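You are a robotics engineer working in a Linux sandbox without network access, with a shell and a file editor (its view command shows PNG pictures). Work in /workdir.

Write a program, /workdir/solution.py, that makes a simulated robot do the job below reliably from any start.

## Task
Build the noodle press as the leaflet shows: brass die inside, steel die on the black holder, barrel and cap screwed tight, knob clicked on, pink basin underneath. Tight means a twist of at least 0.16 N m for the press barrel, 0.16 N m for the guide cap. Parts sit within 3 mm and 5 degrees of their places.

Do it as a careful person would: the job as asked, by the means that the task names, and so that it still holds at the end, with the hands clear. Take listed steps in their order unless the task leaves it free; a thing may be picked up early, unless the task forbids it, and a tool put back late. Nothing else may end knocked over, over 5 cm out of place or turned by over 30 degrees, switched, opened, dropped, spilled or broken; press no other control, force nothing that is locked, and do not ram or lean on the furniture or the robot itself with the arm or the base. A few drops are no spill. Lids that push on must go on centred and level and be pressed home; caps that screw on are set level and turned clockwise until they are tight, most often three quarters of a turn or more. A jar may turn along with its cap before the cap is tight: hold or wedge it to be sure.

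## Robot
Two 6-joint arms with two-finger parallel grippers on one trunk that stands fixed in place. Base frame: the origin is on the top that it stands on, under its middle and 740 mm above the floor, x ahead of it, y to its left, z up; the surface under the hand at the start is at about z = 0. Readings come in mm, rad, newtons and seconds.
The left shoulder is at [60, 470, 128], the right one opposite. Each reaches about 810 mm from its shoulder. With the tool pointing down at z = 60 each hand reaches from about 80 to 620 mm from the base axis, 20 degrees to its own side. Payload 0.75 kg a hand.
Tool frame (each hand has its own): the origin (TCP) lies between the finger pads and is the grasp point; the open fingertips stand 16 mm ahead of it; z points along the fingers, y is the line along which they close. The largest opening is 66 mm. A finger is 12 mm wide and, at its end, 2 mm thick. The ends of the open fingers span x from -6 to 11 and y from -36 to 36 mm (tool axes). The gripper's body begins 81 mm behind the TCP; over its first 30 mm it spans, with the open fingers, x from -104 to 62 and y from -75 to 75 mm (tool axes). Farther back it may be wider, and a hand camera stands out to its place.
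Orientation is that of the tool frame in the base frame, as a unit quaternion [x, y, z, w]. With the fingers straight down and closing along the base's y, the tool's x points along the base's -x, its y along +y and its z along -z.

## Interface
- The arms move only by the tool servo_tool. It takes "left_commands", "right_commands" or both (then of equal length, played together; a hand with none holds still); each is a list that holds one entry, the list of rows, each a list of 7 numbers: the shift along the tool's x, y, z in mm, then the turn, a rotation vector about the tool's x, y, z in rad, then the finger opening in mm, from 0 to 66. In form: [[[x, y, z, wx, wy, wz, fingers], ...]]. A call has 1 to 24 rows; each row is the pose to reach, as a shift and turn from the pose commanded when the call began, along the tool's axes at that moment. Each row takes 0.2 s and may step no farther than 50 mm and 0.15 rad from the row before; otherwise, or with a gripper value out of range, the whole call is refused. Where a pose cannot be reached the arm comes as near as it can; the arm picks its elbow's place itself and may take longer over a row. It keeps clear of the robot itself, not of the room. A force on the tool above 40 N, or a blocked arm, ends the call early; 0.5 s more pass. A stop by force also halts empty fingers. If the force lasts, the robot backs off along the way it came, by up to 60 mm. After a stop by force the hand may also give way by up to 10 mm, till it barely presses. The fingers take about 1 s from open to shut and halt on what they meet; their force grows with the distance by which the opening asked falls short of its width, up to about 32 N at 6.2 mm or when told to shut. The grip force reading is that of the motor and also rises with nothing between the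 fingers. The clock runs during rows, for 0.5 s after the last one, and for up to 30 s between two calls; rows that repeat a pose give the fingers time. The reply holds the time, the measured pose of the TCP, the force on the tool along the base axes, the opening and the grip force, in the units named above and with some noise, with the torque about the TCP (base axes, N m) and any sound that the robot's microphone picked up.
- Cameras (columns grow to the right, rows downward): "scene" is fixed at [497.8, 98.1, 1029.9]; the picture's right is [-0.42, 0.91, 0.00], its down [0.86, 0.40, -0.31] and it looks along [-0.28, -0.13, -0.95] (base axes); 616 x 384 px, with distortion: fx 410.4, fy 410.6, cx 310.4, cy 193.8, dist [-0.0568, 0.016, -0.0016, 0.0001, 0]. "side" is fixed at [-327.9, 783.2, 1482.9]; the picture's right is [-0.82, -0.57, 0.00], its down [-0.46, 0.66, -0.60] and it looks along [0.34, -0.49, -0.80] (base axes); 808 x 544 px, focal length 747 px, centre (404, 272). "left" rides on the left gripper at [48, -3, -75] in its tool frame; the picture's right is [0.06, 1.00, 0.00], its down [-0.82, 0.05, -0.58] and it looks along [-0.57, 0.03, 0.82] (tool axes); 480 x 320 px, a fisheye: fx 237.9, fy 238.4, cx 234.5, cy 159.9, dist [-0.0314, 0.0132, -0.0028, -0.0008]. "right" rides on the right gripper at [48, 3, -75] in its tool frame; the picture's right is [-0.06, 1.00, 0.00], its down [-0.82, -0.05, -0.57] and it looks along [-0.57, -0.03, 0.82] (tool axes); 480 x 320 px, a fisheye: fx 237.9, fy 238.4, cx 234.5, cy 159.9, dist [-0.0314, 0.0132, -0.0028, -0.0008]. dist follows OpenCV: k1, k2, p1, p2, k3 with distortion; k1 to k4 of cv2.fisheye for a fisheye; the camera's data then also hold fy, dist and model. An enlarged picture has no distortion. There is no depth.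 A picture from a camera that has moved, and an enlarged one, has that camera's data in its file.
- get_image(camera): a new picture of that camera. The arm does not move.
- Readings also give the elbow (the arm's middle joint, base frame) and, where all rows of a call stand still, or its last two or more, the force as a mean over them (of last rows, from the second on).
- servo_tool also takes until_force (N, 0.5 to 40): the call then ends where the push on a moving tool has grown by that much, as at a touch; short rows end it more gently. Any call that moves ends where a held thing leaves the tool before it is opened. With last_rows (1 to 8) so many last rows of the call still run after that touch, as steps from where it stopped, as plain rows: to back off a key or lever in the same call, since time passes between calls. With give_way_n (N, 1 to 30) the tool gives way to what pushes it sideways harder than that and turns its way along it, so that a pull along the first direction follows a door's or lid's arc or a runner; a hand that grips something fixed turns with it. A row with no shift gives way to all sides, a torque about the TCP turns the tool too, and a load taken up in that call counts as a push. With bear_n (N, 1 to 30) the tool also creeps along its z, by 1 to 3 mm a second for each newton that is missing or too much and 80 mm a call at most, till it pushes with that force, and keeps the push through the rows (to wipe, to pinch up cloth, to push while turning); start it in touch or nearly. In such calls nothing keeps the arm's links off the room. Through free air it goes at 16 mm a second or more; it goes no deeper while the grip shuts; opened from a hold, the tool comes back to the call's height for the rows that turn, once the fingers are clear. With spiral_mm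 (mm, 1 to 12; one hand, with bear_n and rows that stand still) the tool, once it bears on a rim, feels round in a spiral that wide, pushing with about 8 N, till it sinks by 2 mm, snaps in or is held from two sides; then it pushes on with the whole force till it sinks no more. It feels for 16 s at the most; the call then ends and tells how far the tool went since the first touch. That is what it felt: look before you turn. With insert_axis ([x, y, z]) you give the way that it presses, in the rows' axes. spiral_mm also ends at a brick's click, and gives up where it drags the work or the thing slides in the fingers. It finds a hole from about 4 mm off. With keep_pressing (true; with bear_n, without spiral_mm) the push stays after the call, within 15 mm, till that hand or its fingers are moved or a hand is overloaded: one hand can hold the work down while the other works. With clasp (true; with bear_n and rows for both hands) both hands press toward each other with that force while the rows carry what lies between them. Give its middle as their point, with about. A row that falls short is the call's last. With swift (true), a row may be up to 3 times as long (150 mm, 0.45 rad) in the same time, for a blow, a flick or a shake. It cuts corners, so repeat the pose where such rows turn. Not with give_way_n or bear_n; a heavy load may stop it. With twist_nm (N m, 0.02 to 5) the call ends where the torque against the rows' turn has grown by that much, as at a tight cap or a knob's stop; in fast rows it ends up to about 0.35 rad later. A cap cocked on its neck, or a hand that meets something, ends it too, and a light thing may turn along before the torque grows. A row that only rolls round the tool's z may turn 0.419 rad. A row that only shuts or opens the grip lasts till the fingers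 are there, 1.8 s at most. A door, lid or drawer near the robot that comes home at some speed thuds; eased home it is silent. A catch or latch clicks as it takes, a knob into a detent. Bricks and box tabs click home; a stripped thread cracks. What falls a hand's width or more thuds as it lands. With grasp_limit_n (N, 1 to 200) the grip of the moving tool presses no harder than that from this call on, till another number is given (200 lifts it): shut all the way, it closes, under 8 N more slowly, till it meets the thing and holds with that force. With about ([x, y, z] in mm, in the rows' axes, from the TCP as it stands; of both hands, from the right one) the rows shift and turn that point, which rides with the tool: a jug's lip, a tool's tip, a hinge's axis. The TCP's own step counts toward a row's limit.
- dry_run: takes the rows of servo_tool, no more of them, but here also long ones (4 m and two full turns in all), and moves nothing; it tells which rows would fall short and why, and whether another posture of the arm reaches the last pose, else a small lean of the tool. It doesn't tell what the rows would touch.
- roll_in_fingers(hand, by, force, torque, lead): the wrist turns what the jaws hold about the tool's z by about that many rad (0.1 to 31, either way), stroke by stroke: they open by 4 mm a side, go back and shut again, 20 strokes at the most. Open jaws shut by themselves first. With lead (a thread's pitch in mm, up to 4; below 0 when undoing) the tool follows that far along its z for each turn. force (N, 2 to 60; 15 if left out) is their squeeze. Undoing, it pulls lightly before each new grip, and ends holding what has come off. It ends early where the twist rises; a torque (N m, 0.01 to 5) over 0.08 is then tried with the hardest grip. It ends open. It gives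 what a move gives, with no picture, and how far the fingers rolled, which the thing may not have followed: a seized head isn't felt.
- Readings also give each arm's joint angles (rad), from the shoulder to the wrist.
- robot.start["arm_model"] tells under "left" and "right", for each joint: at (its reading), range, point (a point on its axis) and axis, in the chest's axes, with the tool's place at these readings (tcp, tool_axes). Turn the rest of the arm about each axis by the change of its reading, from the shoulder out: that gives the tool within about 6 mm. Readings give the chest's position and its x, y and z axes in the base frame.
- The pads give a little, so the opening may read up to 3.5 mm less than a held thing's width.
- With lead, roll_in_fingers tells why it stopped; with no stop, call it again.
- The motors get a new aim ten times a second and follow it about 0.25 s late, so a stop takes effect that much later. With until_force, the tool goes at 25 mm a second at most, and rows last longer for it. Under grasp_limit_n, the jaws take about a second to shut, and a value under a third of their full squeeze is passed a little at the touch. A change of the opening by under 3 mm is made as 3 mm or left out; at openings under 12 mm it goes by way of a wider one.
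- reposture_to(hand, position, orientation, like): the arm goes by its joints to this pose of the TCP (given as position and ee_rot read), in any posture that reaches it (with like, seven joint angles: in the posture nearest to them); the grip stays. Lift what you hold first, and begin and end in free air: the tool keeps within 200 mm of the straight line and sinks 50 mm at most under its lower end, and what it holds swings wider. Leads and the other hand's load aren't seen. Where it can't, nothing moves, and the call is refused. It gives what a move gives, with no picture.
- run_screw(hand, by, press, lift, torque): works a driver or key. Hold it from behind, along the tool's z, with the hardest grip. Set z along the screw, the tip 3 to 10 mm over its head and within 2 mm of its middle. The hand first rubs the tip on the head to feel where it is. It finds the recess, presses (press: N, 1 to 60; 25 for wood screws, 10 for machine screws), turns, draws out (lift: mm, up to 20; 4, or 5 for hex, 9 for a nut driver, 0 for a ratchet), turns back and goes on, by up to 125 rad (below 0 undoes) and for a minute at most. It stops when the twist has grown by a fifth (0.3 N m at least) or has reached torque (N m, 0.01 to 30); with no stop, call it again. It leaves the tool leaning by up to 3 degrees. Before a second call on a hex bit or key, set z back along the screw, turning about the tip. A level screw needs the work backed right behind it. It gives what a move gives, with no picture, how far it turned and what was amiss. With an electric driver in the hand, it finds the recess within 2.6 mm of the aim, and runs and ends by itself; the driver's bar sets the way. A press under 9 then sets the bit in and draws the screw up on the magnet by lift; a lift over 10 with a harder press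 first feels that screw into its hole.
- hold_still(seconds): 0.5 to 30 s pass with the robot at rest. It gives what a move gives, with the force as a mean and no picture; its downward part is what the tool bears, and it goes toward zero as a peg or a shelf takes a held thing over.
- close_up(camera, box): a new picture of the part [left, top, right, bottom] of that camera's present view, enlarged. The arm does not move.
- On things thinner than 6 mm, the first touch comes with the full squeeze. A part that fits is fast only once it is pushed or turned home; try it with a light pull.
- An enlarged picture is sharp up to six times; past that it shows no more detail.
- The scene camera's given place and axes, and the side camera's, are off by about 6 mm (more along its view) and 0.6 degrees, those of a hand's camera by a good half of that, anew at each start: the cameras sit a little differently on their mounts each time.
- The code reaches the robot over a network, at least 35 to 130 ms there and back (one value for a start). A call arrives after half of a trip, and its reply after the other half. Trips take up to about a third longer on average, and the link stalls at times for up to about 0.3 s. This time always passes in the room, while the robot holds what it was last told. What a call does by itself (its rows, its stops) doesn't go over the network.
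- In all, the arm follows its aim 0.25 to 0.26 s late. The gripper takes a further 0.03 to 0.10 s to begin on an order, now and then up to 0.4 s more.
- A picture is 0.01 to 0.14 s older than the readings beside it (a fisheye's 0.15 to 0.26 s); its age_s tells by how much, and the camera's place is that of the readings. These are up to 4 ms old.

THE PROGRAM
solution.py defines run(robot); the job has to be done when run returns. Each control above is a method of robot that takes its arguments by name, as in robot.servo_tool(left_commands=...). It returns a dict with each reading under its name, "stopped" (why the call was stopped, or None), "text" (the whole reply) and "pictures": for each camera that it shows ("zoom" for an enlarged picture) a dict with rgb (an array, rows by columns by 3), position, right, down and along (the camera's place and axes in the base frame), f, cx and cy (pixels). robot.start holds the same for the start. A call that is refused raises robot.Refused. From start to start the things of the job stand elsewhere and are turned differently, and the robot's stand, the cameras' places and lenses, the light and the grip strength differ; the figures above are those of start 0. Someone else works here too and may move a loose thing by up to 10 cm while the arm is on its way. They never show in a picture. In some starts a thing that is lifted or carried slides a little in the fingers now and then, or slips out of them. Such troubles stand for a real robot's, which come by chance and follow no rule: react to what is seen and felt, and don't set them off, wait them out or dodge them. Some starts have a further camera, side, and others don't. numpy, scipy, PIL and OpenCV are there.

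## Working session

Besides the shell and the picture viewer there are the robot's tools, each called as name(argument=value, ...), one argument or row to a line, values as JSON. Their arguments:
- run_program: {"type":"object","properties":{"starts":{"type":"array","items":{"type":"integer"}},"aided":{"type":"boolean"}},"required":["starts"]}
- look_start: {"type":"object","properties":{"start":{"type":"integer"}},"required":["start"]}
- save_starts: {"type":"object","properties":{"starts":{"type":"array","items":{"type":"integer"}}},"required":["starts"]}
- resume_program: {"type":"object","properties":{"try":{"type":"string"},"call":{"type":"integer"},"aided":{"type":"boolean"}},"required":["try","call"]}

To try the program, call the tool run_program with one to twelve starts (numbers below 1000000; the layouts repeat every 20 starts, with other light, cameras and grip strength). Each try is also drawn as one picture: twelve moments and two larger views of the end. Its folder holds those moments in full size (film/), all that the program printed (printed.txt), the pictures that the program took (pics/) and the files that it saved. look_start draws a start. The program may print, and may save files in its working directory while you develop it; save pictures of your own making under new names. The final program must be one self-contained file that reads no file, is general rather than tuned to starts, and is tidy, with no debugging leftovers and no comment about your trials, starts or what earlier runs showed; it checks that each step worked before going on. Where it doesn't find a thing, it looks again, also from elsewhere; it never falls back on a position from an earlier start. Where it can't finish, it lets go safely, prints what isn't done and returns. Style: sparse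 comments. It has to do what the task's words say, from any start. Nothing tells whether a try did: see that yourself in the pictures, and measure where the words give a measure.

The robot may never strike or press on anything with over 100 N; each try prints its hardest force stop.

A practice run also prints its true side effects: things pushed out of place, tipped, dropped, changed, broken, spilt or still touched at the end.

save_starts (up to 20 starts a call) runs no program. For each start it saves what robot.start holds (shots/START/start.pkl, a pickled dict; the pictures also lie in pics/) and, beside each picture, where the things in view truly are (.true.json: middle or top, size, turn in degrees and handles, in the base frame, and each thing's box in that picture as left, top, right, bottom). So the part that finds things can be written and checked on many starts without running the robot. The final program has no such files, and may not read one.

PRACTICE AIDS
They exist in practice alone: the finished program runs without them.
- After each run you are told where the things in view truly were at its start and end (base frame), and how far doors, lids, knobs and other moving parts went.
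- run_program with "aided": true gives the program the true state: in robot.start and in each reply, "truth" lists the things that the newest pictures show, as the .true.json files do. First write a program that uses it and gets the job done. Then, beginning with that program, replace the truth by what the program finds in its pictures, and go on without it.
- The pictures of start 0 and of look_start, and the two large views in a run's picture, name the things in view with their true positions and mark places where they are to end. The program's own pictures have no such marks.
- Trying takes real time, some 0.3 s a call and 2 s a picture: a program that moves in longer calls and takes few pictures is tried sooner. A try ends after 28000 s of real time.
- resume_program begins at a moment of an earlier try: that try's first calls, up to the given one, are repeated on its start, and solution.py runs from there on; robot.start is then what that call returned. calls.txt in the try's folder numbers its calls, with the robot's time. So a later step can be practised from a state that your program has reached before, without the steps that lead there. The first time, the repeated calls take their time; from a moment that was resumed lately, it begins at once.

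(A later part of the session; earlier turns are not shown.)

```bash
cd /workdir && cat src/e_bench.py
```

```text
# ---------------------------------------------------------------- the bench

def red_rings(view):
    P = table_grid((40, 560), (-260, 260), 84, 2)
    x, y = np.mgrid[-46:47:2, -46:47:2]
    r = np.hypot(x, y)
    band = (r > 24) & (r < 36)
    kernel = (1.0 * band - (r < 20) - ((r > 39) & (r < 45) & (x < 20))) / band.sum()
    return [P[i] for i in peaks(cv2.filter2D(colour_share(view, P, "red"), -1, kernel), 0.25, 20, 3)]


def best_fit(fits):
    return max(fits, key=lambda seen: seen.share, default=Fit(ORIGIN, 0.0, None))


class Bench:
    """What stands where, and how that is found out."""

    def __init__(self, robot):
        self.arms = Arm(robot, "right"), Arm(robot, "left")
        self.cameras = [FixedCamera(robot, name) for name in ("scene", "side") if name in robot.start["pictures"]]
        self.parts = Basin(), SteelDie(), BrassDie(), Barrel(), Plunger(), Cap(), Knob()
        self.model, self.stand = Stand(), None
        self.backdrop = Leaflet().solids(frame(400 * X), 2000)

    def other(self, arm):
        return self.arms[arm is self.arms[0]]

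    def missing(self):
        return [part for part in self.parts if part.pose is None and all(arm.held is not part for arm in self.arms)]

    def undone(self):
        return [part for part in self.parts if not part.done]

    def fixtures(self, *without):
        stand = [] if self.stand is None else self.model.solids(self.stand)
        mounted = [solid for part in self.parts if part.mounted and part not in without for solid in part.solids(part.pose)]
        return [table, *robot_solids(), *self.backdrop, *stand, *mounted]

    def loose(self, *without):
        return [solid for part in self.parts if part.pose is not None and not part.mounted and part not in without
                for solid in part.solids(part.pose)]

    def solids(self, arm, *without):
        """All that an arm must keep clear of, with the room that missing parts may take."""
        unsure = [cylinder(ORIGIN, 2000, 0, 130) if part.last is None else cylinder(frame(part.last * [1, 1, 0]), 170, 0, max(part.height, 60))
                  for part in self.missing() if part.vain_searches < 2]
        return [*self.fixtures(*without), *self.loose(*without), *unsure, self.other(arm).solid()]

    def screens(self, view, *without):
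        """What may hide a part in a view."""
        held = view.camera.held if view.tool is not None else None
        return [*self.fixtures(*without)[1:], *self.loose(*without),
                *(held.solids(view.tool @ view.camera.holding) if held and held not in without else [])]

    def park(self, *arms):
        for arm in arms or self.arms:
            if not arm.parked:
                arm.go(arm.park, self.solids(arm))

    # --- the stand

    def survey(self):
        for arm in self.arms:
            arm.follow(arm.paced([arm.joints, arm.raised(arm.joints, 70), arm.park]))
            arm.find_fingers(arm.look().pic)
        for view in self.overviews([np.array([x, 0, 50]) for x in (300, 200, 400)]):
            seen = self.see_stand(view)
            if seen.share > 0.6:
                break
        else:
            raise Trouble("the stand is not in sight")
        self.stand = frame(seen.pose[:3, 3] * [1, 1, 0])
        self.backdrop = Leaflet().solids(shifted(self.stand, 215 * X), 2000)
        pics = [(arm, pic) for arm in self.arms for pic in self.calibrate(arm)]
        self.stand = shifted(self.stand, -np.mean([arm.errors[12:15] for arm in self.arms], 0) * [1, 1, 0])
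        for arm in self.arms:
            arm.base_doubt = 3
            arm.refit(self.stand)
            note("errors", arm.side, arm.errors[:6] / DEG, arm.errors[12:18])
        note("stand", self.stand[:3, 3])
        for camera in self.cameras:
            seen = self.see_stand(camera.look())
            if seen.share > 0.6:
                camera.correction = self.stand @ inv(seen.pose)
        self.see_leaflet([arm.view(pic) for arm, pic in pics] + [camera.look() for camera in self.cameras])
        for arm in self.arms:
            arm.view(arm.look().pic)

    def see_stand(self, view):
        fits = []
        for place in red_rings(view):
            T = frame(place * [1, 1, 0])
            if view.tool is None:
                zoom = view.camera.zoom(view, carry(T, Stand.middle), 170)
                fits.append(fit([zoom], self.model, T, [10, 10, 6, 0.008, 0.008, 0.02], [10, 6, 4, 2.5]))
            else:
                fits.append(fit([view], self.model, T, [20, 20, 15, 0.06, 0.06, 0.06], [16, 12, 8, 5, 3, 2]))
            note("see stand", fits[-1].share, fits[-1].pose[:3, 3], rotvec(fits[-1].pose) / DEG, show=(zoom if view.tool is None else view, self.model, fits[-1].pose, ()))
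            if fits[-1].share > 0.7:
                break
        return best_fit(fits)

    def calibrate(self, arm):
        """Looks at the stand from postures that differ as much as may be."""
        self.park(self.other(arm))
        done, pics = [], []
        for far in (330, 290, 250, 220, 220, 220, 260, 300, 240):
            postures = arm.viewpoints(carry(self.stand, Stand.middle), far, self.solids(arm), sides=(-0.25, 0, 0.25) if done else (0,))
            postures = postures[np.abs(postures[:, 5]) < 1.6]
            if not len(postures) or len(arm.sightings) >= 6:
                continue
            apart = np.linalg.norm((postures[:, None] - done) * [3, 2, 2, 1.5, 1.5, 0.7], axis=2).min(1) if done else -np.abs(postures[:, 5])
            done.append(postures[apart.argmax()])
            arm.go(done[-1], self.solids(arm))
            view = arm.look()
            if not arm.knows_fingers:
                arm.find_fingers(view.pic)
            seen = self.see_stand(view)
            if seen.share > 0.6:
                arm.calibrate(view, seen, self.stand)
            pics.append(view.pic)
        self.park(arm)
        if len(arm.sightings) < 3:
            raise Trouble(f"the {arm.side} hand's camera doesn't make out the stand")
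        return pics

    def see_leaflet(self, views):
        E = Leaflet().edges(None)
        poses = np.array([self.stand @ frame((x, y, 0), rot(yaw * DEG * Z))
                          for x in range(200, 310, 4) for y in range(-140, 170, 6) for yaw in range(-10, 11, 2)])
        inner, outer = (np.swapaxes(poses[:, :3, :3] @ (E[:, :3] + d * E[:, 6:9]).T, 1, 2) + poses[:, None, :3, 3] for d in (-4, 4))
        score = 0
        for view in views:
            a, b = view.project(inner), view.project(outer)
            score += (np.tanh(contrast(view.sample(a) - view.sample(b), E[:, 9:]) / 0.2) * view.inside(a) * view.inside(b)).mean(1) / len(views)
        note("leaflet", score.max(), poses[score.argmax()][:3, 3], rotvec(poses[score.argmax()])[2] / DEG)
        if score.max() > 0.12:
            self.backdrop = Leaflet().solids(poses[score.argmax()], 220)

    def sight(self, arm):
        """Takes a picture and corrects the arm's pose by the stand in it."""
        views = [arm.look()]
        others = [solid for part in self.parts if part.pose is not None and part not in self.model.fixed for solid in part.solids(part.pose)]
        others += arm.held.solids(views[0].tool @ arm.holding) if arm.held else []
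        if len(visible_edges(views[0], self.model, self.stand, others)) < 150:
            views.append(arm.zoom(views[0], carry(self.stand, NECK), 300))
        seen = fit(views, self.model, self.stand, [4, 4, 4, 0.012, 0.012, 0.012], [6, 4, 2.5, 1.5], others)
        note("sight", seen.share, carry(seen.pose, NECK) - carry(self.stand, NECK), rotvec(seen.pose) / DEG, len(views), show=(views[-1], self.model, seen.pose, others))
        if seen.share > 0.5:
            arm.calibrate(views[0], seen, self.stand)
        return arm.view(views[0].pic)

    # --- the parts

    def lookouts(self, place, far, leans=(-0.25, 0, 0.25)):
        """Brings each empty hand in turn to where its camera has a free view of a place."""
        for arm in sorted(self.arms, key=lambda arm: np.linalg.norm(arm.shoulder - place)):
            choices = (arm.viewpoints(place, far + more, self.solids(arm), leans) for more in (0, 40, 80) if not arm.held)
            postures = next((postures for postures in choices if len(postures)), None)
            if postures is not None:
                screens = [*self.fixtures(), *self.loose()]
                P = place + np.array(circle_of(8, 22))
                P = P[distance(screens, P) > 2]
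                covered = [hidden(screens, P, eye, 0).sum() for eye in (arm.pose_at(postures) @ arm.mount)[:, :3, 3]]
                self.park(self.other(arm))
                arm.opening = 66
                arm.go(postures[(np.abs(postures[:, 3:] - [0, 1.2, 0]).sum(1) + covered).argmin()], self.solids(arm))
                yield arm

    def overviews(self, places):
        """Pictures from the fixed cameras, then from a hand over each place."""
        for camera in self.cameras:
            self.park()
            yield camera.look()
        for place in places:
            for arm in self.lookouts(place, 290):
                yield arm.look()
                break

    def measure(self, part, view, T, spread, reach, axes=np.eye(3)):
        zoom, others = view.camera.zoom(view, carry(T, part.middle), part.size + reach), self.screens(view, part)
        seen = part.locate(zoom, T, spread, reach, others, axes)
        note("measure", part.name, seen.share, carry(seen.pose, part.middle) - carry(T, part.middle), swing(T[:3, 2], seen.pose[:3, 2]) / DEG, show=(zoom, part, seen.pose, others))
        return seen

    def inspect(self, part, *arms):
        """Looks whether a part sits in its place: from where the given arms are, then from afar."""
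        seat, fits = self.stand @ frame(part.seat), []
        guess, sure = (seat, 0.7) if part.pose is None else (part.pose, 0.55)
        part.last = carry(guess, part.middle)
        for arm in chain(arms, self.lookouts(carry(seat, part.middle), 150 + part.size, (0, 0.25, 0.5))):
            view = self.sight(arm)
            seen = self.measure(part, view, guess, [4, 4, 3, 0.04, 0.04, 0.04], 8)
            fits.append(seen if seen.share > 0.7 else best_fit([seen, self.cocked(part, view, seat).doubted(0.12)]))
            note("inspect", part.name, carry(inv(seat) @ fits[-1].pose, part.hold * Z) - part.hold * Z, tilt(fits[-1].pose) / DEG)
            if fits[-1].share > sure and part.sits(inv(seat) @ fits[-1].pose):
                part.pose, part.mounted = part.rested(fits[-1].pose), True
                return True
        part.pose, part.mounted = best_fit(fits).pose if best_fit(fits).share > sure else None, False
        return False

    def look_over(self):
        """Looks whether the parts that stay loose still sit: with the hands away, or else from near."""
        for part in self.parts[1::-1]:
            if part.done:
                self.park()
                seat = self.stand @ frame(part.seat)
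                for camera in self.cameras:
                    seen = self.measure(part, camera.look(), seat, [4, 4, 0.3, 0.004, 0.004, 0.01], 8)
                    sits = part.sits(inv(seat) @ seen.pose)
                    if seen.share > (0.6 if sits else 0.9):
                        part.pose, part.mounted = seen.pose, sits
                        break
                else:
                    self.inspect(part)

    def cocked(self, part, view, seat):
        """The best fit for a part that leans on its seat."""
        middle, others = carry(seat, part.middle), self.screens(view, part)
        zoom = view.camera.zoom(view, middle, part.size + 20)
        seen = best_fit([part.locate(zoom, turned(seat, 0.35 * way, middle), [8, 8, 6, 0.15, 0.15, 0.15], 12, others) for way in circle_of(6, 1)])
        note("cocked", part.name, seen.share, carry(seen.pose, part.middle) - middle, tilt(seen.pose) / DEG, show=(zoom, part, seen.pose, others))
        return seen

    def find(self, *views):
        """Finds the missing parts, in the given views if it can."""
        sweep = [np.array([x, y, 0]) for x, y in ((130, -170), (330, -250), (130, 170), (330, 250), (500, -300), (500, 300), (120, 0),
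                                                  (0, -230), (0, 230), (300, -450), (300, 450), (300, 0))]
        for part in self.missing():
            if part.last is not None and np.linalg.norm((part.last - carry(self.stand, part.seat))[:2]) < 40:
                last, views = part.last, ()
                self.inspect(part)
                part.last = last
        places = [part.last * [1, 1, 0] for part in self.missing() if part.last is not None] + sweep
        leads = {part: [] for part in sorted(self.missing(), key=lambda part: -part.height * part.radius)}
        for camera in self.cameras:
            camera.now = None
        for view in chain(views, self.overviews(places)) if leads else ():
            for part in leads:
                leads[part] += self.spot(view, part) if part.pose is None else []
            if view.tool is None:
                view.camera.before, view.camera.now = view.camera.before or view, view
            if view.camera not in self.cameras[:-1]:
                for part in leads:
                    self.follow_up(part, leads[part])
                    leads[part] = []
            if not self.missing():
                return
        for part in self.missing():
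            part.vain_searches += 1
        if self.missing():
            raise Trouble("not found: " + ", ".join(part.name for part in self.missing()))

    def spot(self, view, part):
        """Likely fits for a part in a view. It is taken on one that is plain to see; from near, if it was lost."""
        others, fits, before = self.screens(view, part), [], view.camera.before if part.last is not None else None
        for place in blobs(view, before, part.colour, *part.patch):
            if part.vain_searches:
                ray = np.linspace(place + 120 * unit(view.eye - place), place, 60)
                place = next((P for P in ray if distance(others, P - part.patch[0] * Z) < 0), place)
            on_arm = before and hidden([arm.solid() for arm in self.arms], place[None], view.eye, -15)[0]
            if distance(others, place) > 3 and not on_arm and best_fit(fits).share < 0.7:
                fits.append(self.recognise(view, part, place, part.tilts, 0.015 if view.tool is None else 0.04))
        if best_fit(fits).share > (0.7 if part.last is None else 0.8 if view.tool is not None else 1):
            self.accept(part, best_fit(fits).pose)
        return [seen for seen in fits if seen.share > (0.2 if before else 0.33 if view.tool is None else 0.42)]

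    def follow_up(self, part, leads):
        """Examines the three likeliest places till the part is found."""
        def doubt(seen):
            return (0 if part.last is None else np.linalg.norm(seen.pose[:3, 3] - part.last) / 2000) - seen.share

        tried = []
        for seen in sorted(leads, key=doubt):
            place = carry(seen.pose, part.anchor)
            taken = distance(self.loose(part), place) < 0 or any(np.linalg.norm(place - other) < 25 for other in tried)
            if part.pose is None and len(tried) < 3 and not taken:
                self.examine(part, seen)
                tried.append(place)

    def examine(self, part, lead):
        """Looks from near by how a part lies; one that was lost may lean on something."""
        odd = [degrees for degrees in range(20, 180, 23) if min(abs(degrees - np.array(part.tilts))) > 12]
        tilts, wobble = (part.tilts, 0.04) if part.last is None else ((*part.tilts, *odd), 0.12)
        fits, place = [lead.doubted(0.12)], carry(lead.pose, part.anchor)
        for arm in self.lookouts(place, 170 + part.size, (0.25, 0.5)):
            fits.append(self.recognise(arm.look(), part, place, tilts, wobble, lead.pose))
            if fits[-1].share > 0.75:
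                break
        if best_fit(fits).share > 0.55:
            self.accept(part, best_fit(fits).pose)

    def accept(self, part, T):
        part.pose = self.grounded(part, T)
        part.first = part.pose if part.first is None else part.first

    def suspicion(self, part, T):
        """How far to doubt that a lost part lies at a pose: the fixed cameras should show something new there."""
        if part.first is None or gap(T @ frame(part.middle), part.first @ frame(part.middle))[0] < 20:
            return 0
        P = carry(T, part.balls()[None, :, :3])
        changes = [change(camera.now, camera.before, P).mean() for camera in self.cameras
                   if camera.now and part.exposed(camera.now, T, self.screens(camera.now, part)) - dark(camera.before, P).mean() > 0.6]
        note("changes", part.name, np.array(changes))
        return 0.15 if not changes else 0.3 if max(changes) < 0.3 else 0

    def guesses(self, view, part, place, degrees, others):
        """The likeliest pose at a tilt, and for a lying part the likeliest that points the other way."""
        poses = [part.resting(place, degrees, yaw) for yaw in np.arange(0, 360 if degrees % 180 else 1, min(15, 750 / part.height)) * DEG]
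        poses = [shifted(T, (place - carry(T, part.anchor)) * [1, 1, 0] + self.floor(part, place) * Z) for T in poses]
        height = poses[0][2, 3]
        poses = [T for T, _ in sorted((slide(view, Outline(part), T, others, 22) for T in poses), key=lambda result: -result[1])]
        for T in [poses[0], *[T for T in poses if T[:3, 2] @ poses[0][:3, 2] < -0.5][:1]]:
            sight = carry(T, part.middle) - view.eye
            yield shifted(T, sight * (height - T[2, 3]) / sight[2])

    def recognise(self, view, part, place, tilts, wobble, *hints):
        """The best fit for a part near a place, at any of some tilts or near a hinted pose."""
        fits, others = [], self.screens(view, part)
        view = view.camera.zoom(view, place, part.size + 30 + np.linalg.norm(part.middle - part.anchor))
        hinted = ((min(tilts, key=lambda degrees: abs(degrees * DEG - tilt(T))), slide(view, Outline(part), T, others, 22)[0]) for T in hints)
        for degrees, T in chain(hinted, ((degrees, T) for degrees in tilts for T in self.guesses(view, part, place, degrees, others))):
            T, share, information = part.locate(view, T, [6, 6, 1.5 if view.tool is None else 5, wobble, wobble, 0.15], 0, others)
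            fits_in = distance(others, carry(T, part.balls()[:, :3])).min() > -6 and distance(others, carry(T, part.anchor)) > -2
            share *= min(1, part.exposed(view, T, others) / 0.85) ** 2 * fits_in
            share -= self.suspicion(part, T) if view.tool is not None and share > 0.4 else 0
            fits.append(Fit(T, share - (0.1 if part.last is None else 0.02) * (degrees != tilts[0]) - 0.03 * (degrees not in part.tilts), information))
            note("recognise", part.name, degrees, share, carry(T, part.middle), show=(view, part, T, others))
            if share > 0.9 and not hints:
                break
        return best_fit(fits)

    def floor(self, part, place):
        """The height of what lies under a place: the table or the plate; anything, for a part not found there."""
        solids = [*self.fixtures(part), *self.loose(part)] if part.vain_searches else [table, self.model.solids(self.stand)[0]]
        heights = np.arange(0, max(place[2], 5))
        return heights[distance(solids, place * [1, 1, 0] + heights[:, None] * Z) < 0.1].max()

    def grounded(self, part, T):
        """The pose, lowered onto what is under it if it is near that."""
        floor = self.floor(part, carry(T, part.middle))
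        return shifted(T, (floor - part.lowest(T)) * Z) if abs(part.lowest(T) - floor) < 7 else T
```

```bash
cd /workdir && sed -n 1,300p src/f_job.py
```

```text
# ---------------------------------------------------------------- handling

RAKE = 55


def backed(T, d):
    return T @ frame(-d * Z)


def spun(T, angles):
    """A pose at each of some turns about its own z."""
    return T @ np.array([frame(R=rot(a * Z)) for a in angles])


def yaws(T, step=10):
    """A turned part's pose at each turn about its axis, from the one with its y level."""
    start = np.arctan2(T[2, 1], T[2, 0]) if abs(T[2, 2]) < 0.9 else -np.arctan2(T[1, 0], T[0, 0])
    return spun(T, start + np.arange(0, 360, step) * DEG)


def overhead(part, T, tool):
    """How far the tool has to back off for its fingertips to be clear of a part."""
    top = carry(T, part.balls()[:, :3])[:, 2].max()
    return np.clip((top + 10 - carry(tool, 16 * Z)[2]) / max(-tool[2, 2], 0.1), 20, 55)


class Handling(Bench):
    """Taking parts up and putting them down."""

    def rate(self, arm, part, stages, width, spare=1.0, without=()):
        """The cost of each choice of tool poses, one for each stage, that the arm passes in turn."""
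        q = np.stack([arm.joints_for(tools) for tools in stages], 1)
        room = arm.room(q).min(1) - 9 * (np.ptp(q, axis=1).max(1) > 1.2)
        cost = 4 * np.maximum(0, 0.3 - room) + 0.15 * np.abs(q[:, 0, 3]) + 0.1 * np.abs(q[:, 0, 5]) + arm.wariness(q).max(1)
        cost[(room < 0.04 * spare - 0.04) | (backed(stages[0], 100)[:, 2, 3] < 45)] = np.inf
        ok = np.isfinite(cost)
        if ok.any():
            balls = hand_balls(width)
            fixed, loose = (arm.clearances(q[ok], solids, balls).min(1) for solids in (self.fixtures(part), self.loose(part, *without)))
            tips = np.r_[np.clip(balls[:, 2] + 40, 0, 50) / 3, np.zeros(8)]
            crowding = 0.1 * np.maximum(0, 20 - np.minimum(fixed + tips, loose).min(1))
            cost[ok] += np.where(np.minimum(fixed, loose - 1.5).min(1) > 2.5 * spare, crowding, np.inf)
        return cost

    def rate_grasps(self, arm, part, tools, **options):
        stages = [tools, backed(tools, 30), backed(tools, 60), backed(tools, 85), shifted(tools, 50 * Z)]
        return self.rate(arm, part, stages, part.opening, **options)

    def takes(self, arm, part, T, G, **options):
        """The tool's best pose for a grasp on a part that rests at T, and its cost."""
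        tools = yaws(T) @ G
        cost = self.rate_grasps(arm, part, tools, **options)
        return tools[cost.argmin()], cost.min()

    def lose(self, part, T):
        part.pose, part.last, part.mounted = None, carry(T, part.middle), False
        raise Trouble(f"the {part.name} is not where it should be")

    def near(self, T, far, *without):
        """The loose parts round a pose, the nearest first."""
        parts = [part for part in self.parts if part.pose is not None and not part.mounted and part not in without]
        return sorted((part for part in parts if gap(part.pose, T)[0] < far), key=lambda part: gap(part.pose, T)[0])

    def review(self, view, part):
        """Looks whether the loose things round a part are where they were."""
        for other in self.near(part.pose, 170, part):
            exposed = other.exposed(view, other.pose, self.screens(view, other))
            if exposed > 0.6:
                seen = self.measure(other, view, other.pose, [15, 15, 2, 0.02, 0.02, 0.15], 20)
                if seen.share > 0.55:
                    other.pose = self.grounded(other, other.rested(seen.pose))
                elif exposed > 0.95 and seen.share < 0.35:
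                    self.lose(other, other.pose)

    def pick(self, arm, part, G):
        tool, T = self.takes(arm, part, part.pose, G)[0], part.pose
        over, wobble = overhead(part, T, tool), 0.02 if part.last is None else 0.05
        self.park(self.other(arm))
        arm.opening = part.opening
        arm.go(arm.joints_for(backed(tool, over + 35)), self.solids(arm))
        for reach in (16, 6, 4):
            view = arm.look()
            seen = self.measure(part, view, T, [reach, reach, 4, wobble, wobble, 0.15], reach)
            if seen.share < 0.5:
                self.lose(part, T)
            T = min(yaws(part.rested(seen.pose), 2), key=lambda U: gap(U @ G, tool)[1])
            part.pose, tool = self.grounded(part, T), T @ G
            if reach == 16:
                self.review(view, part)
                if np.isinf(self.rate_grasps(arm, part, (part.pose @ inv(T) @ tool)[None], spare=0)[0]):
                    raise Trouble(f"the way to the {part.name} is too tight")
                arm.move(backed(tool, over))
            elif reach == 6:
                arm.move(tool)
        arm.settle(tool, part.pad, 1.5, 1.5, 5)
        holding = inv(arm.pose) @ T
        arm.grip(0)
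        note("gripped", arm.width, arm.reply[arm.side + "_finger_force"], carry(holding, part.hold * Z) - carry(inv(G), part.hold * Z))
        if not part.fills(arm.width):
            arm.grip(part.opening)
            self.lose(part, T)
        holding[1, 3] -= (holding @ G)[1, 3]
        rest = part.pose
        arm.held, arm.holding, part.pose, part.mounted, part.vain_searches, part.turns = part, holding, None, False, 0, 0.0
        if arm.straight(shifted(arm.pose, self.headroom(arm) * Z)):
            self.release(arm)
            self.lose(part, T)
        self.check_hold(arm, arm.look())
        if carry(arm.holding @ G, part.pad)[2] - part.pad[2] > 0.4 * part.purchase and rest[2, 3] < 70:
            self.put_down(arm, [rest, *self.rests(part)])
            raise Trouble(f"the {part.name} slid in the fingers")

    def headroom(self, arm):
        """How far to lift the held part straight up: little off the press, or under its arm."""
        P = carry(arm.pose @ arm.holding, arm.held.balls(48)[:, :3])
        lifts = np.arange(0, 51, 5)
        room = distance(self.model.solids(self.stand)[:4], P + lifts[:, None, None] * Z).min(1)
        blocked = lifts[room < min(room[0] - 1, 3)]
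        return 12 if P[:, 2].min() > 70 else max(blocked[0] - 15, 3) if len(blocked) else 50

    def check_hold(self, arm, view):
        """Measures how the part sits in the fingers; it may have slid down or swung in them."""
        part, T, axes = arm.held, view.tool @ arm.holding, view.tool[:3, :3]
        fits = [self.measure(part, view, T, [3, 2, 3, 0.03, 0.08, 0.03], 4, axes)]
        for drop, angle in ((0, 0), (0, 0.35), (0, -0.35), (15, 0), (30, 0), (0, 0.7), (0, -0.7)):
            if best_fit(fits).share < 0.64 and drop < part.height / 2:
                slid = shifted(turned(T, angle * axes[:, 1], carry(view.tool, part.pad)), -drop * Z)
                fits.append(self.measure(part, view, slid, [10, 2, 10, 0.05, 0.3, 0.05], 12, axes).doubted(0.1))
        if best_fit(fits).share < 0.5:
            raise Trouble(f"the {part.name} is not seen in the fingers")
        arm.holding = inv(view.tool) @ best_fit(fits).pose

    def release(self, arm):
        part = arm.held
        arm.follow([arm.joints])
        part.pose, arm.held = arm.pose @ arm.holding, None
        arm.grip(min(66, part.across + 14))
        arm.move(backed(arm.pose, 30))

    def free_places(self, part):
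        """Places with room all round, the handiest first."""
        P = table_grid((40, 500), (-400, 401), 10, 20).reshape(-1, 3)
        reserved = [] if isinstance(part, Basin) else [self.model.keep_free(self.stand)]
        room = distance([*self.fixtures(part)[1:], *self.loose(part), *reserved], P) - part.size
        score = np.minimum(room, 60) - 0.15 * np.hypot(P[:, 0] - 240, np.abs(P[:, 1]) - 240)
        places = []
        for place in P[room > 10][np.argsort(-score[room > 10])]:
            if all(np.linalg.norm(place - other) > 60 for other in places):
                places.append(place)
        return places

    def rests(self, part):
        """Poses in which a part may be put down, upright ones first."""
        places = self.free_places(part)
        return [part.resting(place, degrees, yaw * DEG) for degrees in sorted(part.tilts)
                for place in places[:10 if degrees else None] for yaw in range(0, 360 if degrees % 180 else 1, 30)]

    def put_down(self, arm, rests):
        part = arm.held
        self.park(self.other(arm))
        for T in rests:
            tool, cost = self.takes(arm, part, T, inv(arm.holding), spare=0)
            if np.isfinite(cost) and arm.route(arm.joints_for(shifted(tool, 50 * Z)), self.solids(arm)) is not None:
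                break
        else:
            raise Trouble(f"no place to put the {part.name} down")
        arm.go(arm.joints_for(shifted(tool, 50 * Z)), self.solids(arm))
        arm.move(shifted(tool, 8 * Z))
        arm.move(shifted(tool, -4 * Z), 4)
        self.release(arm)
        part.pose = self.grounded(part, part.pose)


# ---------------------------------------------------------------- the job

class Job(Handling):

    def mounts(self, arm, part, G, **options):
        """The tool's best pose at a part's seat, the way to it, and its cost."""
        tools, choices = yaws(self.stand @ frame(part.seat)) @ G, [(None, None, np.inf)]
        for way in part.ways_in():
            steps = np.vstack([np.linspace(a, b, 3)[:2] for a, b in zip(way, way[1:])])
            if distance(self.loose(part), carry(self.stand, part.seat + part.balls()[:, :3] + steps[:, None])).min() > 8:
                cost = self.rate(arm, part, [tools, backed(tools, 25), *(shifted(tools, step) for step in steps)], part.across + 12, **options)
                choices.append((tools[cost.argmin()], way, cost.min()))
        return min(choices, key=lambda choice: choice[2])

    def holds(self, part):
        """The arms and grasps with which a part can be set on its seat, the best first."""
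        rated = [(dislike + self.mounts(arm, part, G)[2], arm, G) for G, dislike in part.grasps() for arm in self.arms]
        return sorted((hold for hold in rated if np.isfinite(hold[0])), key=lambda hold: hold[0])

    def best_hold(self, part, T, holds, **options):
        least, best = np.inf, None
        for cost, arm, G in holds:
            if cost < least:
                cost += self.takes(arm, part, T, G, **options)[1]
                if cost < least:
                    least, best = cost, (arm, G)
        return best

    def shift(self, part, rests):
        """Moves a part to the first of some resting poses that one grasp can bring it to."""
        rated = [(dislike + self.takes(arm, part, part.pose, G)[1], arm, G) for G, dislike in part.other_grasps() for arm in self.arms]
        holds = sorted((hold for hold in rated if np.isfinite(hold[0])), key=lambda hold: hold[0])
        for T in rests if holds else ():
            hold = self.best_hold(part, T, holds)
            if hold:
                note("SHIFT", part.name, hold[0].side, T[:3, 3], tilt(T) / DEG)
                self.pick(hold[0], part, hold[1])
                self.put_down(hold[0], [T, *self.rests(part)])
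                return True
        return False

    def rakes(self, part, way):
        """The arms and tool poses from which the tips of the shut fingers can push a part one way, with their costs."""
        balls, middle = hand_balls(0), carry(part.pose, part.middle)
        R = np.array([attitude(yaw * DEG, lean * DEG) for yaw in range(0, 360, 30) for lean in (-25, 0, 25, 50)])
        hands = (balls[:, :3] - TIP) @ np.swapaxes(R, 1, 2)
        for height in part.lowest(part.pose) + np.array([6, min(part.radius, part.height / 2), min(1.3 * part.radius, 0.7 * part.height)]):
            tips = np.r_[middle[:2], height] - np.arange(0, 80, 2)[:, None] * way
            free = distance(part.solids(part.pose), hands[:, None] + tips[:, None]) - balls[:, 3] > 3
            steps = free[..., balls[:, 2] > -25].all(2).argmax(1)
            tools = np.array([frame(tips[k] - turn @ TIP, turn) for turn, row, k in zip(R, free, steps) if k and row[k].all()])
            for arm in self.arms if len(tools) else ():
                cost = self.rate(arm, part, [tools, shifted(tools, 30 * Z), shifted(tools, 70 * Z), shifted(tools, RAKE * way)], 0)
                yield cost.min() + height / 40, arm, tools[cost.argmin()]

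    def rake(self, part):
        """Pushes a part that can't be gripped to where it can."""
        choices, around = [], [*self.fixtures(part)[1:], *self.loose(part)]
        P, holds = carry(part.pose, part.balls()[:, :3]), [(0, arm, G) for G, _ in part.other_grasps()[::2] for arm in self.arms]
        for way in circle_of(12, 1):
            room = distance(around, P + np.linspace(0, RAKE, 6)[:, None, None] * way).min(1)
            if room.min() > min(room[0], 3) - 1 and self.best_hold(part, shifted(part.pose, RAKE * way), holds):
                choices += [(cost - min(room[-1], 40) / 40, arm, tool, way) for cost, arm, tool in self.rakes(part, way) if np.isfinite(cost)]
        if not choices:
            return False
        _, arm, tool, way = min(choices, key=lambda choice: choice[0])
        note("RAKE", part.name, arm.side, way, carry(tool, TIP), 180 - tilt(tool) / DEG)
        self.park(self.other(arm))
        arm.opening = 0
        arm.go(arm.joints_for(shifted(tool, 70 * Z)), self.solids(arm))
        arm.settle(shifted(tool, 20 * Z), TIP, 1.5, 4, 4)
        arm.move(tool, 6)
        part.last, part.pose = carry(part.pose, part.middle) + RAKE * way, None
        arm.move(shifted(tool, RAKE * way), 4)
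        arm.move(shifted(tool, (RAKE - 8) * way + 70 * Z))
        arm.grip(66)
        self.find(arm.look())
        return True

    def fetch(self, part):
        """Takes a part up in a way that can set it on; moves it or its neighbours first if need be."""
        for _ in range(5):
            holds = self.holds(part)
            hold = self.best_hold(part, part.pose, holds)
            if hold:
                note("PLAN", part.name, hold[0].side, 180 - tilt(hold[1]) / DEG, len(holds))
                self.pick(hold[0], part, hold[1])
                return hold[0]
            good = [hold for hold in holds if hold[0] < holds[0][0] + 1.3]
            handy = (T for T in self.rests(part) if self.best_hold(part, T, good))
            righter = (T for T in self.rests(part) if tilt(T) < tilt(part.pose) - 0.5)
            if self.shift(part, chain(handy, righter)):
                continue
            crowded = part.pose if holds else self.stand @ frame(part.seat)
            moved = (self.shift(other, [T for T in self.rests(other) if gap(T, crowded)[0] > 230]) for other in self.near(crowded, 220, part))
            if not any(moved) and not self.rake(part):
                break
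        raise Trouble(f"no way to bring the {part.name} to its place")

    # --- setting on

    def upright(self, arm, foot):
        """The tool's pose, with the least turn, that holds the part upright with its foot at a place."""
        T = arm.pose @ arm.holding
        return frame(foot, rot(swing(T[:3, 2], Z)) @ T[:3, :3]) @ inv(arm.holding)

    def align(self, arm, foot):
        """Brings the held part's foot to a place, till a picture shows it there."""
        for _ in range(4):
            self.check_hold(arm, self.sight(arm))
            note("off", arm.foot - foot, tilt(arm.pose @ arm.holding) / DEG)
            if np.hypot(*(arm.foot - foot)[:2]) < 1.1 and abs(arm.foot[2] - foot[2]) < 3.5 and tilt(arm.pose @ arm.holding) < 1.8 * DEG:
                break
            arm.settle(self.upright(arm, foot), arm.holding[:3, 3], 0.9, 3)

    def lower(self, arm, foot):
        """Lowers the held part in short steps, and feels for the way where it is caught."""
        while arm.foot[2] > foot[2] + 4:
            start = arm.foot[2]
            arm.settle(self.upright(arm, np.r_[foot[:2], max(foot[2], start - 16)]), arm.holding[:3, 3], 1.8, 4, 2)
            if arm.foot[2] > start - 1:
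                if arm.foot[2] < foot[2] + 7:
                    return
                arm.bear(6, 3, spiral_mm=4)
                note("FELT", start, arm.foot)
```

```bash
cd /workdir && sed -n 300,570p src/f_job.py
```

```text
                note("FELT", start, arm.foot)
                if arm.foot[2] > start - 3:
                    raise Trouble(f"the {arm.held.name} is caught on its way down")

    def pass_gate(self, arm, seat, gate):
        """Lines the part up over a tight place and lowers it through; where it is caught, it tries anew."""
        part = arm.held
        goal, through = (gate - 12, gate - 5) if gate > 20 else (-4, part.slack)
        for aside in (0, 0, 1.5, -1.5, 3, -3):
            place = seat + aside * unit(np.cross(arm.pose[:3, 1], Z))
            self.align(arm, place + (gate + 5) * Z)
            arm.move(self.upright(arm, place + goal * Z), 5)
            for feel in (False, True)[:1 if isinstance(part, Plunger) else 2]:
                if feel:
                    arm.bear(3, 5, spiral_mm=4)
                self.check_hold(arm, self.sight(arm))
                note("GATE", gate, feel, arm.foot - seat, tilt(arm.pose @ arm.holding) / DEG, arm.reply[arm.side + "_wrist_force"])
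                if arm.foot[2] < seat[2] + through:
                    return
        raise Trouble(f"the {part.name} is caught on its way down")

    def withdraw(self, arm):
        """Takes the held part off the press, or out from under it, by the clearest way."""
        seat, solids = carry(self.stand, arm.held.seat), self.solids(arm)

        def merit(way):
            places = np.vstack([np.linspace(a, b, 8) for a, b in zip([arm.foot - seat, *way], way)])[4:]
            q = arm.joints_for(np.array([shifted(arm.pose, seat + P - arm.foot) for P in places]))
            room = np.minimum(arm.clearance(q, solids), 100 * arm.room(q) + 5)
            return room.min() + 0.1 * np.minimum(room, 30).mean()

        for P in max(arm.held.ways_out(arm.foot - seat), key=merit, default=()):
            arm.move(shifted(arm.pose, seat + P - arm.foot))

    def mount(self, arm, part):
        seat = carry(self.stand, part.seat)
        if np.hypot(*(arm.foot - seat)[:2]) > 20:
            self.withdraw(arm)
            tool, way, cost = self.mounts(arm, part, inv(arm.holding), spare=0)
            if np.isinf(cost):
                raise Trouble(f"no way to set the {part.name} on")
            arm.go(arm.joints_for(shifted(tool, way[0])), self.solids(arm))
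            self.check_hold(arm, self.sight(arm))
            for step in way[1:-1]:
                arm.move(self.upright(arm, seat + step))
        for gate in part.gates:
            if arm.foot[2] > seat[2] + gate - 12:
                self.lower(arm, seat + (gate + 5) * Z)
                self.pass_gate(arm, seat, gate)
        if arm.foot[2] > seat[2] + part.slack:
            self.lower(arm, seat + 12 * Z)
            arm.move(self.upright(arm, seat - 3 * Z), 5)
        if isinstance(part, Basin):
            self.align(arm, seat)

    # --- fastening

    def plan_strokes(self, part):
        """The arm, the grasp and the turns about the neck (first, last, and where the hand comes in) for long strokes with little lean."""
        choices, angles, seat = [], -np.arange(0, 720, 10) * DEG, self.stand @ frame(part.seat)
        for arm in self.arms:
            for lean in range(-40, 41, 5):
                G = part.grasp(lean, part.turning)
                tools = spun(seat, angles[:36]) @ G
                good = np.tile(np.isfinite(self.rate(arm, part, [tools, shifted(tools, -6 * Z)], 66, spare=2)), 2)
                entry = np.tile(np.isfinite(self.rate(arm, part, [tools, backed(tools, overhead(part, seat, tools[0]))], 66)), 2)
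                q = np.tile(arm.joints_for(tools), (2, 1))
                for first in np.flatnonzero(good[:36]):
                    last = first
                    while last < first + 24 and good[last + 1] and np.abs(q[last + 1] - q[last]).max() < 0.5:
                        last += 1
                    if last > first + 3 and entry[first:last - 2].any():
                        cost = 12 / (last - first) + abs(lean) / 30 - 0.1 * arm.room(q[first:last + 1]).min()
                        choices.append((cost, arm, G, *angles[[first, last, first + entry[first:].argmax()]]))
        if not choices:
            raise Trouble(f"no way to turn the {part.name}")
        return min(choices, key=lambda choice: choice[0])[1:]

    def straddle(self, arm, part, tool):
        """Brings the open fingers down round a part on the press."""
        above = backed(tool, overhead(part, part.pose, tool))
        self.park(self.other(arm))
        arm.opening = 66
        arm.go(arm.joints_for(above), self.solids(arm))
        for _ in range(3):
            self.sight(arm)
            arm.settle(above, part.pad, 1.2, 4, 5)
            arm.move(tool, 8)
            self.sight(arm)
            note("straddle", (arm.pose - tool)[:3, 3], arm.reply[arm.side + "_wrist_force"])
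            if gap(arm.pose, tool)[0] < 6:
                return
            arm.move(above)
        raise Trouble(f"the fingers don't get round the {part.name}")

    def screw(self, part):
        arm, G, first, last, entry = self.plan_strokes(part)
        note("strokes", arm.side, 180 - tilt(G) / DEG, first / DEG, last / DEG, entry / DEG)
        middle = (first + last) / 2

        def tool(angle, sink=0.0):
            depth = min(part.turns * PITCH + sink, part.seat[2] - part.tight)
            return self.stand @ frame(part.seat - depth * Z, rot(angle * Z)) @ G

        def arc(a, b, lead=0.0):
            angles = np.linspace(a, b, int(abs(b - a) / 0.12) + 2)[1:]
            return arm.joints_for(np.array([tool(angle, lead * (a - angle) / (2 * np.pi)) for angle in angles]))

        def reached():
            return middle + wrap(rotvec(inv(self.stand) @ arm.pose @ inv(G))[2] - middle)

        self.straddle(arm, part, tool(entry))
        start, tight = entry, False
        while not tight and part.turns < 5:
            arm.settle(tool(start), part.pad, 1.3, 2.5, 4)
            arm.grip(0)
            if not part.fills(arm.width):
                arm.grip(66)
                self.lose(part, part.pose)
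            stopped = arm.follow(arc(start, last, PITCH), rest=False, twist_nm=0.3)
            note("stroke", part.turns, arm.width, reached() / DEG, arm.twist, arm.reply[arm.side + "_wrist_force"], stopped)
            tight = bool(stopped) and self.tighten(arm, carry(arm.aim, inv(G)[:3, 3]))
            part.turns += (start - reached()) / (2 * np.pi)
            if not tight:
                arm.follow([arm.joints])
            elif part.turns < 0.7:
                arm.follow(arc(reached(), start, PITCH))
            arm.grip(66)
            start = entry if tight else first
            arm.follow(arc(reached(), start))
            self.sight(arm)
            note("back", (arm.pose - tool(start))[:3, 3])
        arm.move(backed(arm.pose, overhead(part, part.pose, arm.pose) - 6))
        seen = self.measure(part, self.sight(arm), self.stand @ frame(part.tight * Z), [1.5, 1.5, 4, 0.03, 0.03, 0.01], 6)
        note("screwed", tight, part.turns, seen.pose[2, 3] - part.tight, tilt(seen.pose) / DEG)
        low = tight and part.turns > 2.4 or seen.pose[2, 3] < part.tight + 3.2
        if not (tight and low):
            part.pose, part.mounted, part.turns = seen.pose, low or tight and part.turns > 0.7, part.turns * tight
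            raise Trouble(f"the {part.name} doesn't screw down")
        part.pose, part.fast = self.stand @ frame(part.tight * Z), True
        self.model.fixed.append(part)

    def tighten(self, arm, axis):
        """Turns on in small steps till the twist is well over that asked for, with the wrist's friction."""
        for _ in range(10):
            arm.send([turned(arm.aim, -0.045 * Z, axis)] * 2)
            note("tighten", arm.twist)
            if arm.twist > 0.45:
                return True
        return False

    def press(self, arm, forces):
        """Pushes down till the knob is heard to snap on, or the hand slides."""
        start = arm.pose[2, 3]
        for force in forces:
            if not arm.heard_snap and arm.pose[2, 3] > start - 8:
                arm.bear(force, 10)
                note("press", force, arm.pose[2, 3] - start, arm.reply[arm.side + "_wrist_force"])
        return arm.heard_snap

    def push_home(self, part):
        """Presses the knob on with the tips of the shut fingers."""
        grasps = [(abs(lean) / 20, arm, part.grasp(lean, part.height + 13)) for lean in range(-40, 41, 5) for arm in self.arms]
        hold = self.best_hold(part, part.pose, sorted(grasps, key=lambda hold: hold[0]))
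        if not hold:
            raise Trouble(f"no way to press the {part.name}")
        arm, tool = hold[0], self.takes(hold[0], part, part.pose, hold[1])[0]
        tool = shifted(tool, (part.pose[:3, 3] - carry(tool, TIP)) * [1, 1, 0])
        self.park(self.other(arm))
        arm.opening, arm.heard_snap = 0, False
        arm.go(arm.joints_for(shifted(tool, 25 * Z)), self.solids(arm))
        self.sight(arm)
        arm.settle(tool, TIP, 1.5, 2.5, 4)
        arm.bear(5, 8)
        part.fast = self.press(arm, (18, 23, 28))
        arm.move(shifted(tool, 15 * Z))
        arm.grip(66)
        part.fast = part.fast or self.inspect(part, arm) and part.pose[2, 3] < part.seat[2] + 0.7
        if not part.fast:
            raise Trouble(f"the {part.name} doesn't click on")

    # --- the whole

    def empty(self, basin):
        for part in self.near(basin.pose, 65, basin):
            if not self.shift(part, self.rests(part)):
                raise Trouble(f"no way to take the {part.name} out of the basin")
        basin.searched = False

    def fit_part(self, part):
        if isinstance(part, Basin):
            self.empty(part)
        if not part.mounted:
            arm = self.fetch(part)
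            arm.heard_snap = False
            self.mount(arm, part)
            if isinstance(part, Knob):
                part.mounted = part.fast = self.press(arm, (15, 18, 21))
            self.release(arm)
            if not part.done and not self.inspect(part, arm):
                raise Trouble(f"the {part.name} doesn't sit right")
        if not part.fast:
            self.screw(part) if part.tight else self.push_home(part)

    def let_go(self):
        """Puts down what is held and draws the hands back."""
        for arm in self.arms:
            if arm.held:
                with suppress(Trouble):
                    self.check_hold(arm, arm.look())
                self.withdraw(arm)
                if arm.clearance(arm.joints, self.solids(arm)) < 10:
                    arm.follow(arm.paced([arm.joints, arm.raised(arm.joints, 10)]))
                self.put_down(arm, self.rests(arm.held))
            elif arm.clearance(arm.joints, self.solids(arm)) < 20:
                arm.retreat(self.solids(arm))

    def recover(self, afresh):
        """Frees the hands and finds what was lost, in the end in the basin; afresh, also the part that is next."""
        self.let_go()
        for part in self.undone()[:afresh]:
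            if part.pose is not None and not part.mounted and part.lowest(part.pose) < 10:
                part.last, part.pose = carry(part.pose, part.middle), None
        basin = self.parts[0]
        for part in self.missing():
            if basin.mounted and part.vain_searches > 1 and part.last is not None and np.hypot(*(part.last - basin.pose[:3, 3])[:2]) < 200:
                self.fetch(basin)
                self.let_go()
                basin.searched, part.last = True, basin.pose[:3, 3]
        if self.missing():
            self.find(*(arm.look() for arm in self.arms if not arm.parked))

    def advance(self):
        """Looks the work over and fits the first part that isn't done. Returns whether there was one."""
        for attempt in range(8):
            try:
                if attempt:
                    self.recover(attempt > 1)
                self.look_over()
                self.find()
                for part in self.undone()[:1]:
                    self.fit_part(part)
                    note("DONE", part.name); truth(NAMES[part.name])
                    return True
                return False
            except Trouble as trouble:
                note("TROUBLE", trouble); truth(*[NAMES[p.name] for p in self.undone()[:1]]); print(len(DEV["robot"].log), trouble)
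                reason = trouble
                for arm in self.arms:
                    if not arm.parked and not self.missing():
                        arm.snags.append(arm.joints)
        raise reason

    def build(self):
        self.survey()
        for _ in range(2 * len(self.parts)):
            if not self.advance():
                return


def run(robot):
    job = Job(robot)
    try:
        job.build()
    except (Trouble, robot.Refused) as trouble:
        print("Stopped:", trouble)
        with suppress(Trouble, robot.Refused):
            job.let_go()
    with suppress(Trouble, robot.Refused):
        job.park()
    print("Not done: " + ", ".join(part.name for part in job.undone()) if job.undone() else "The press is built.")
```

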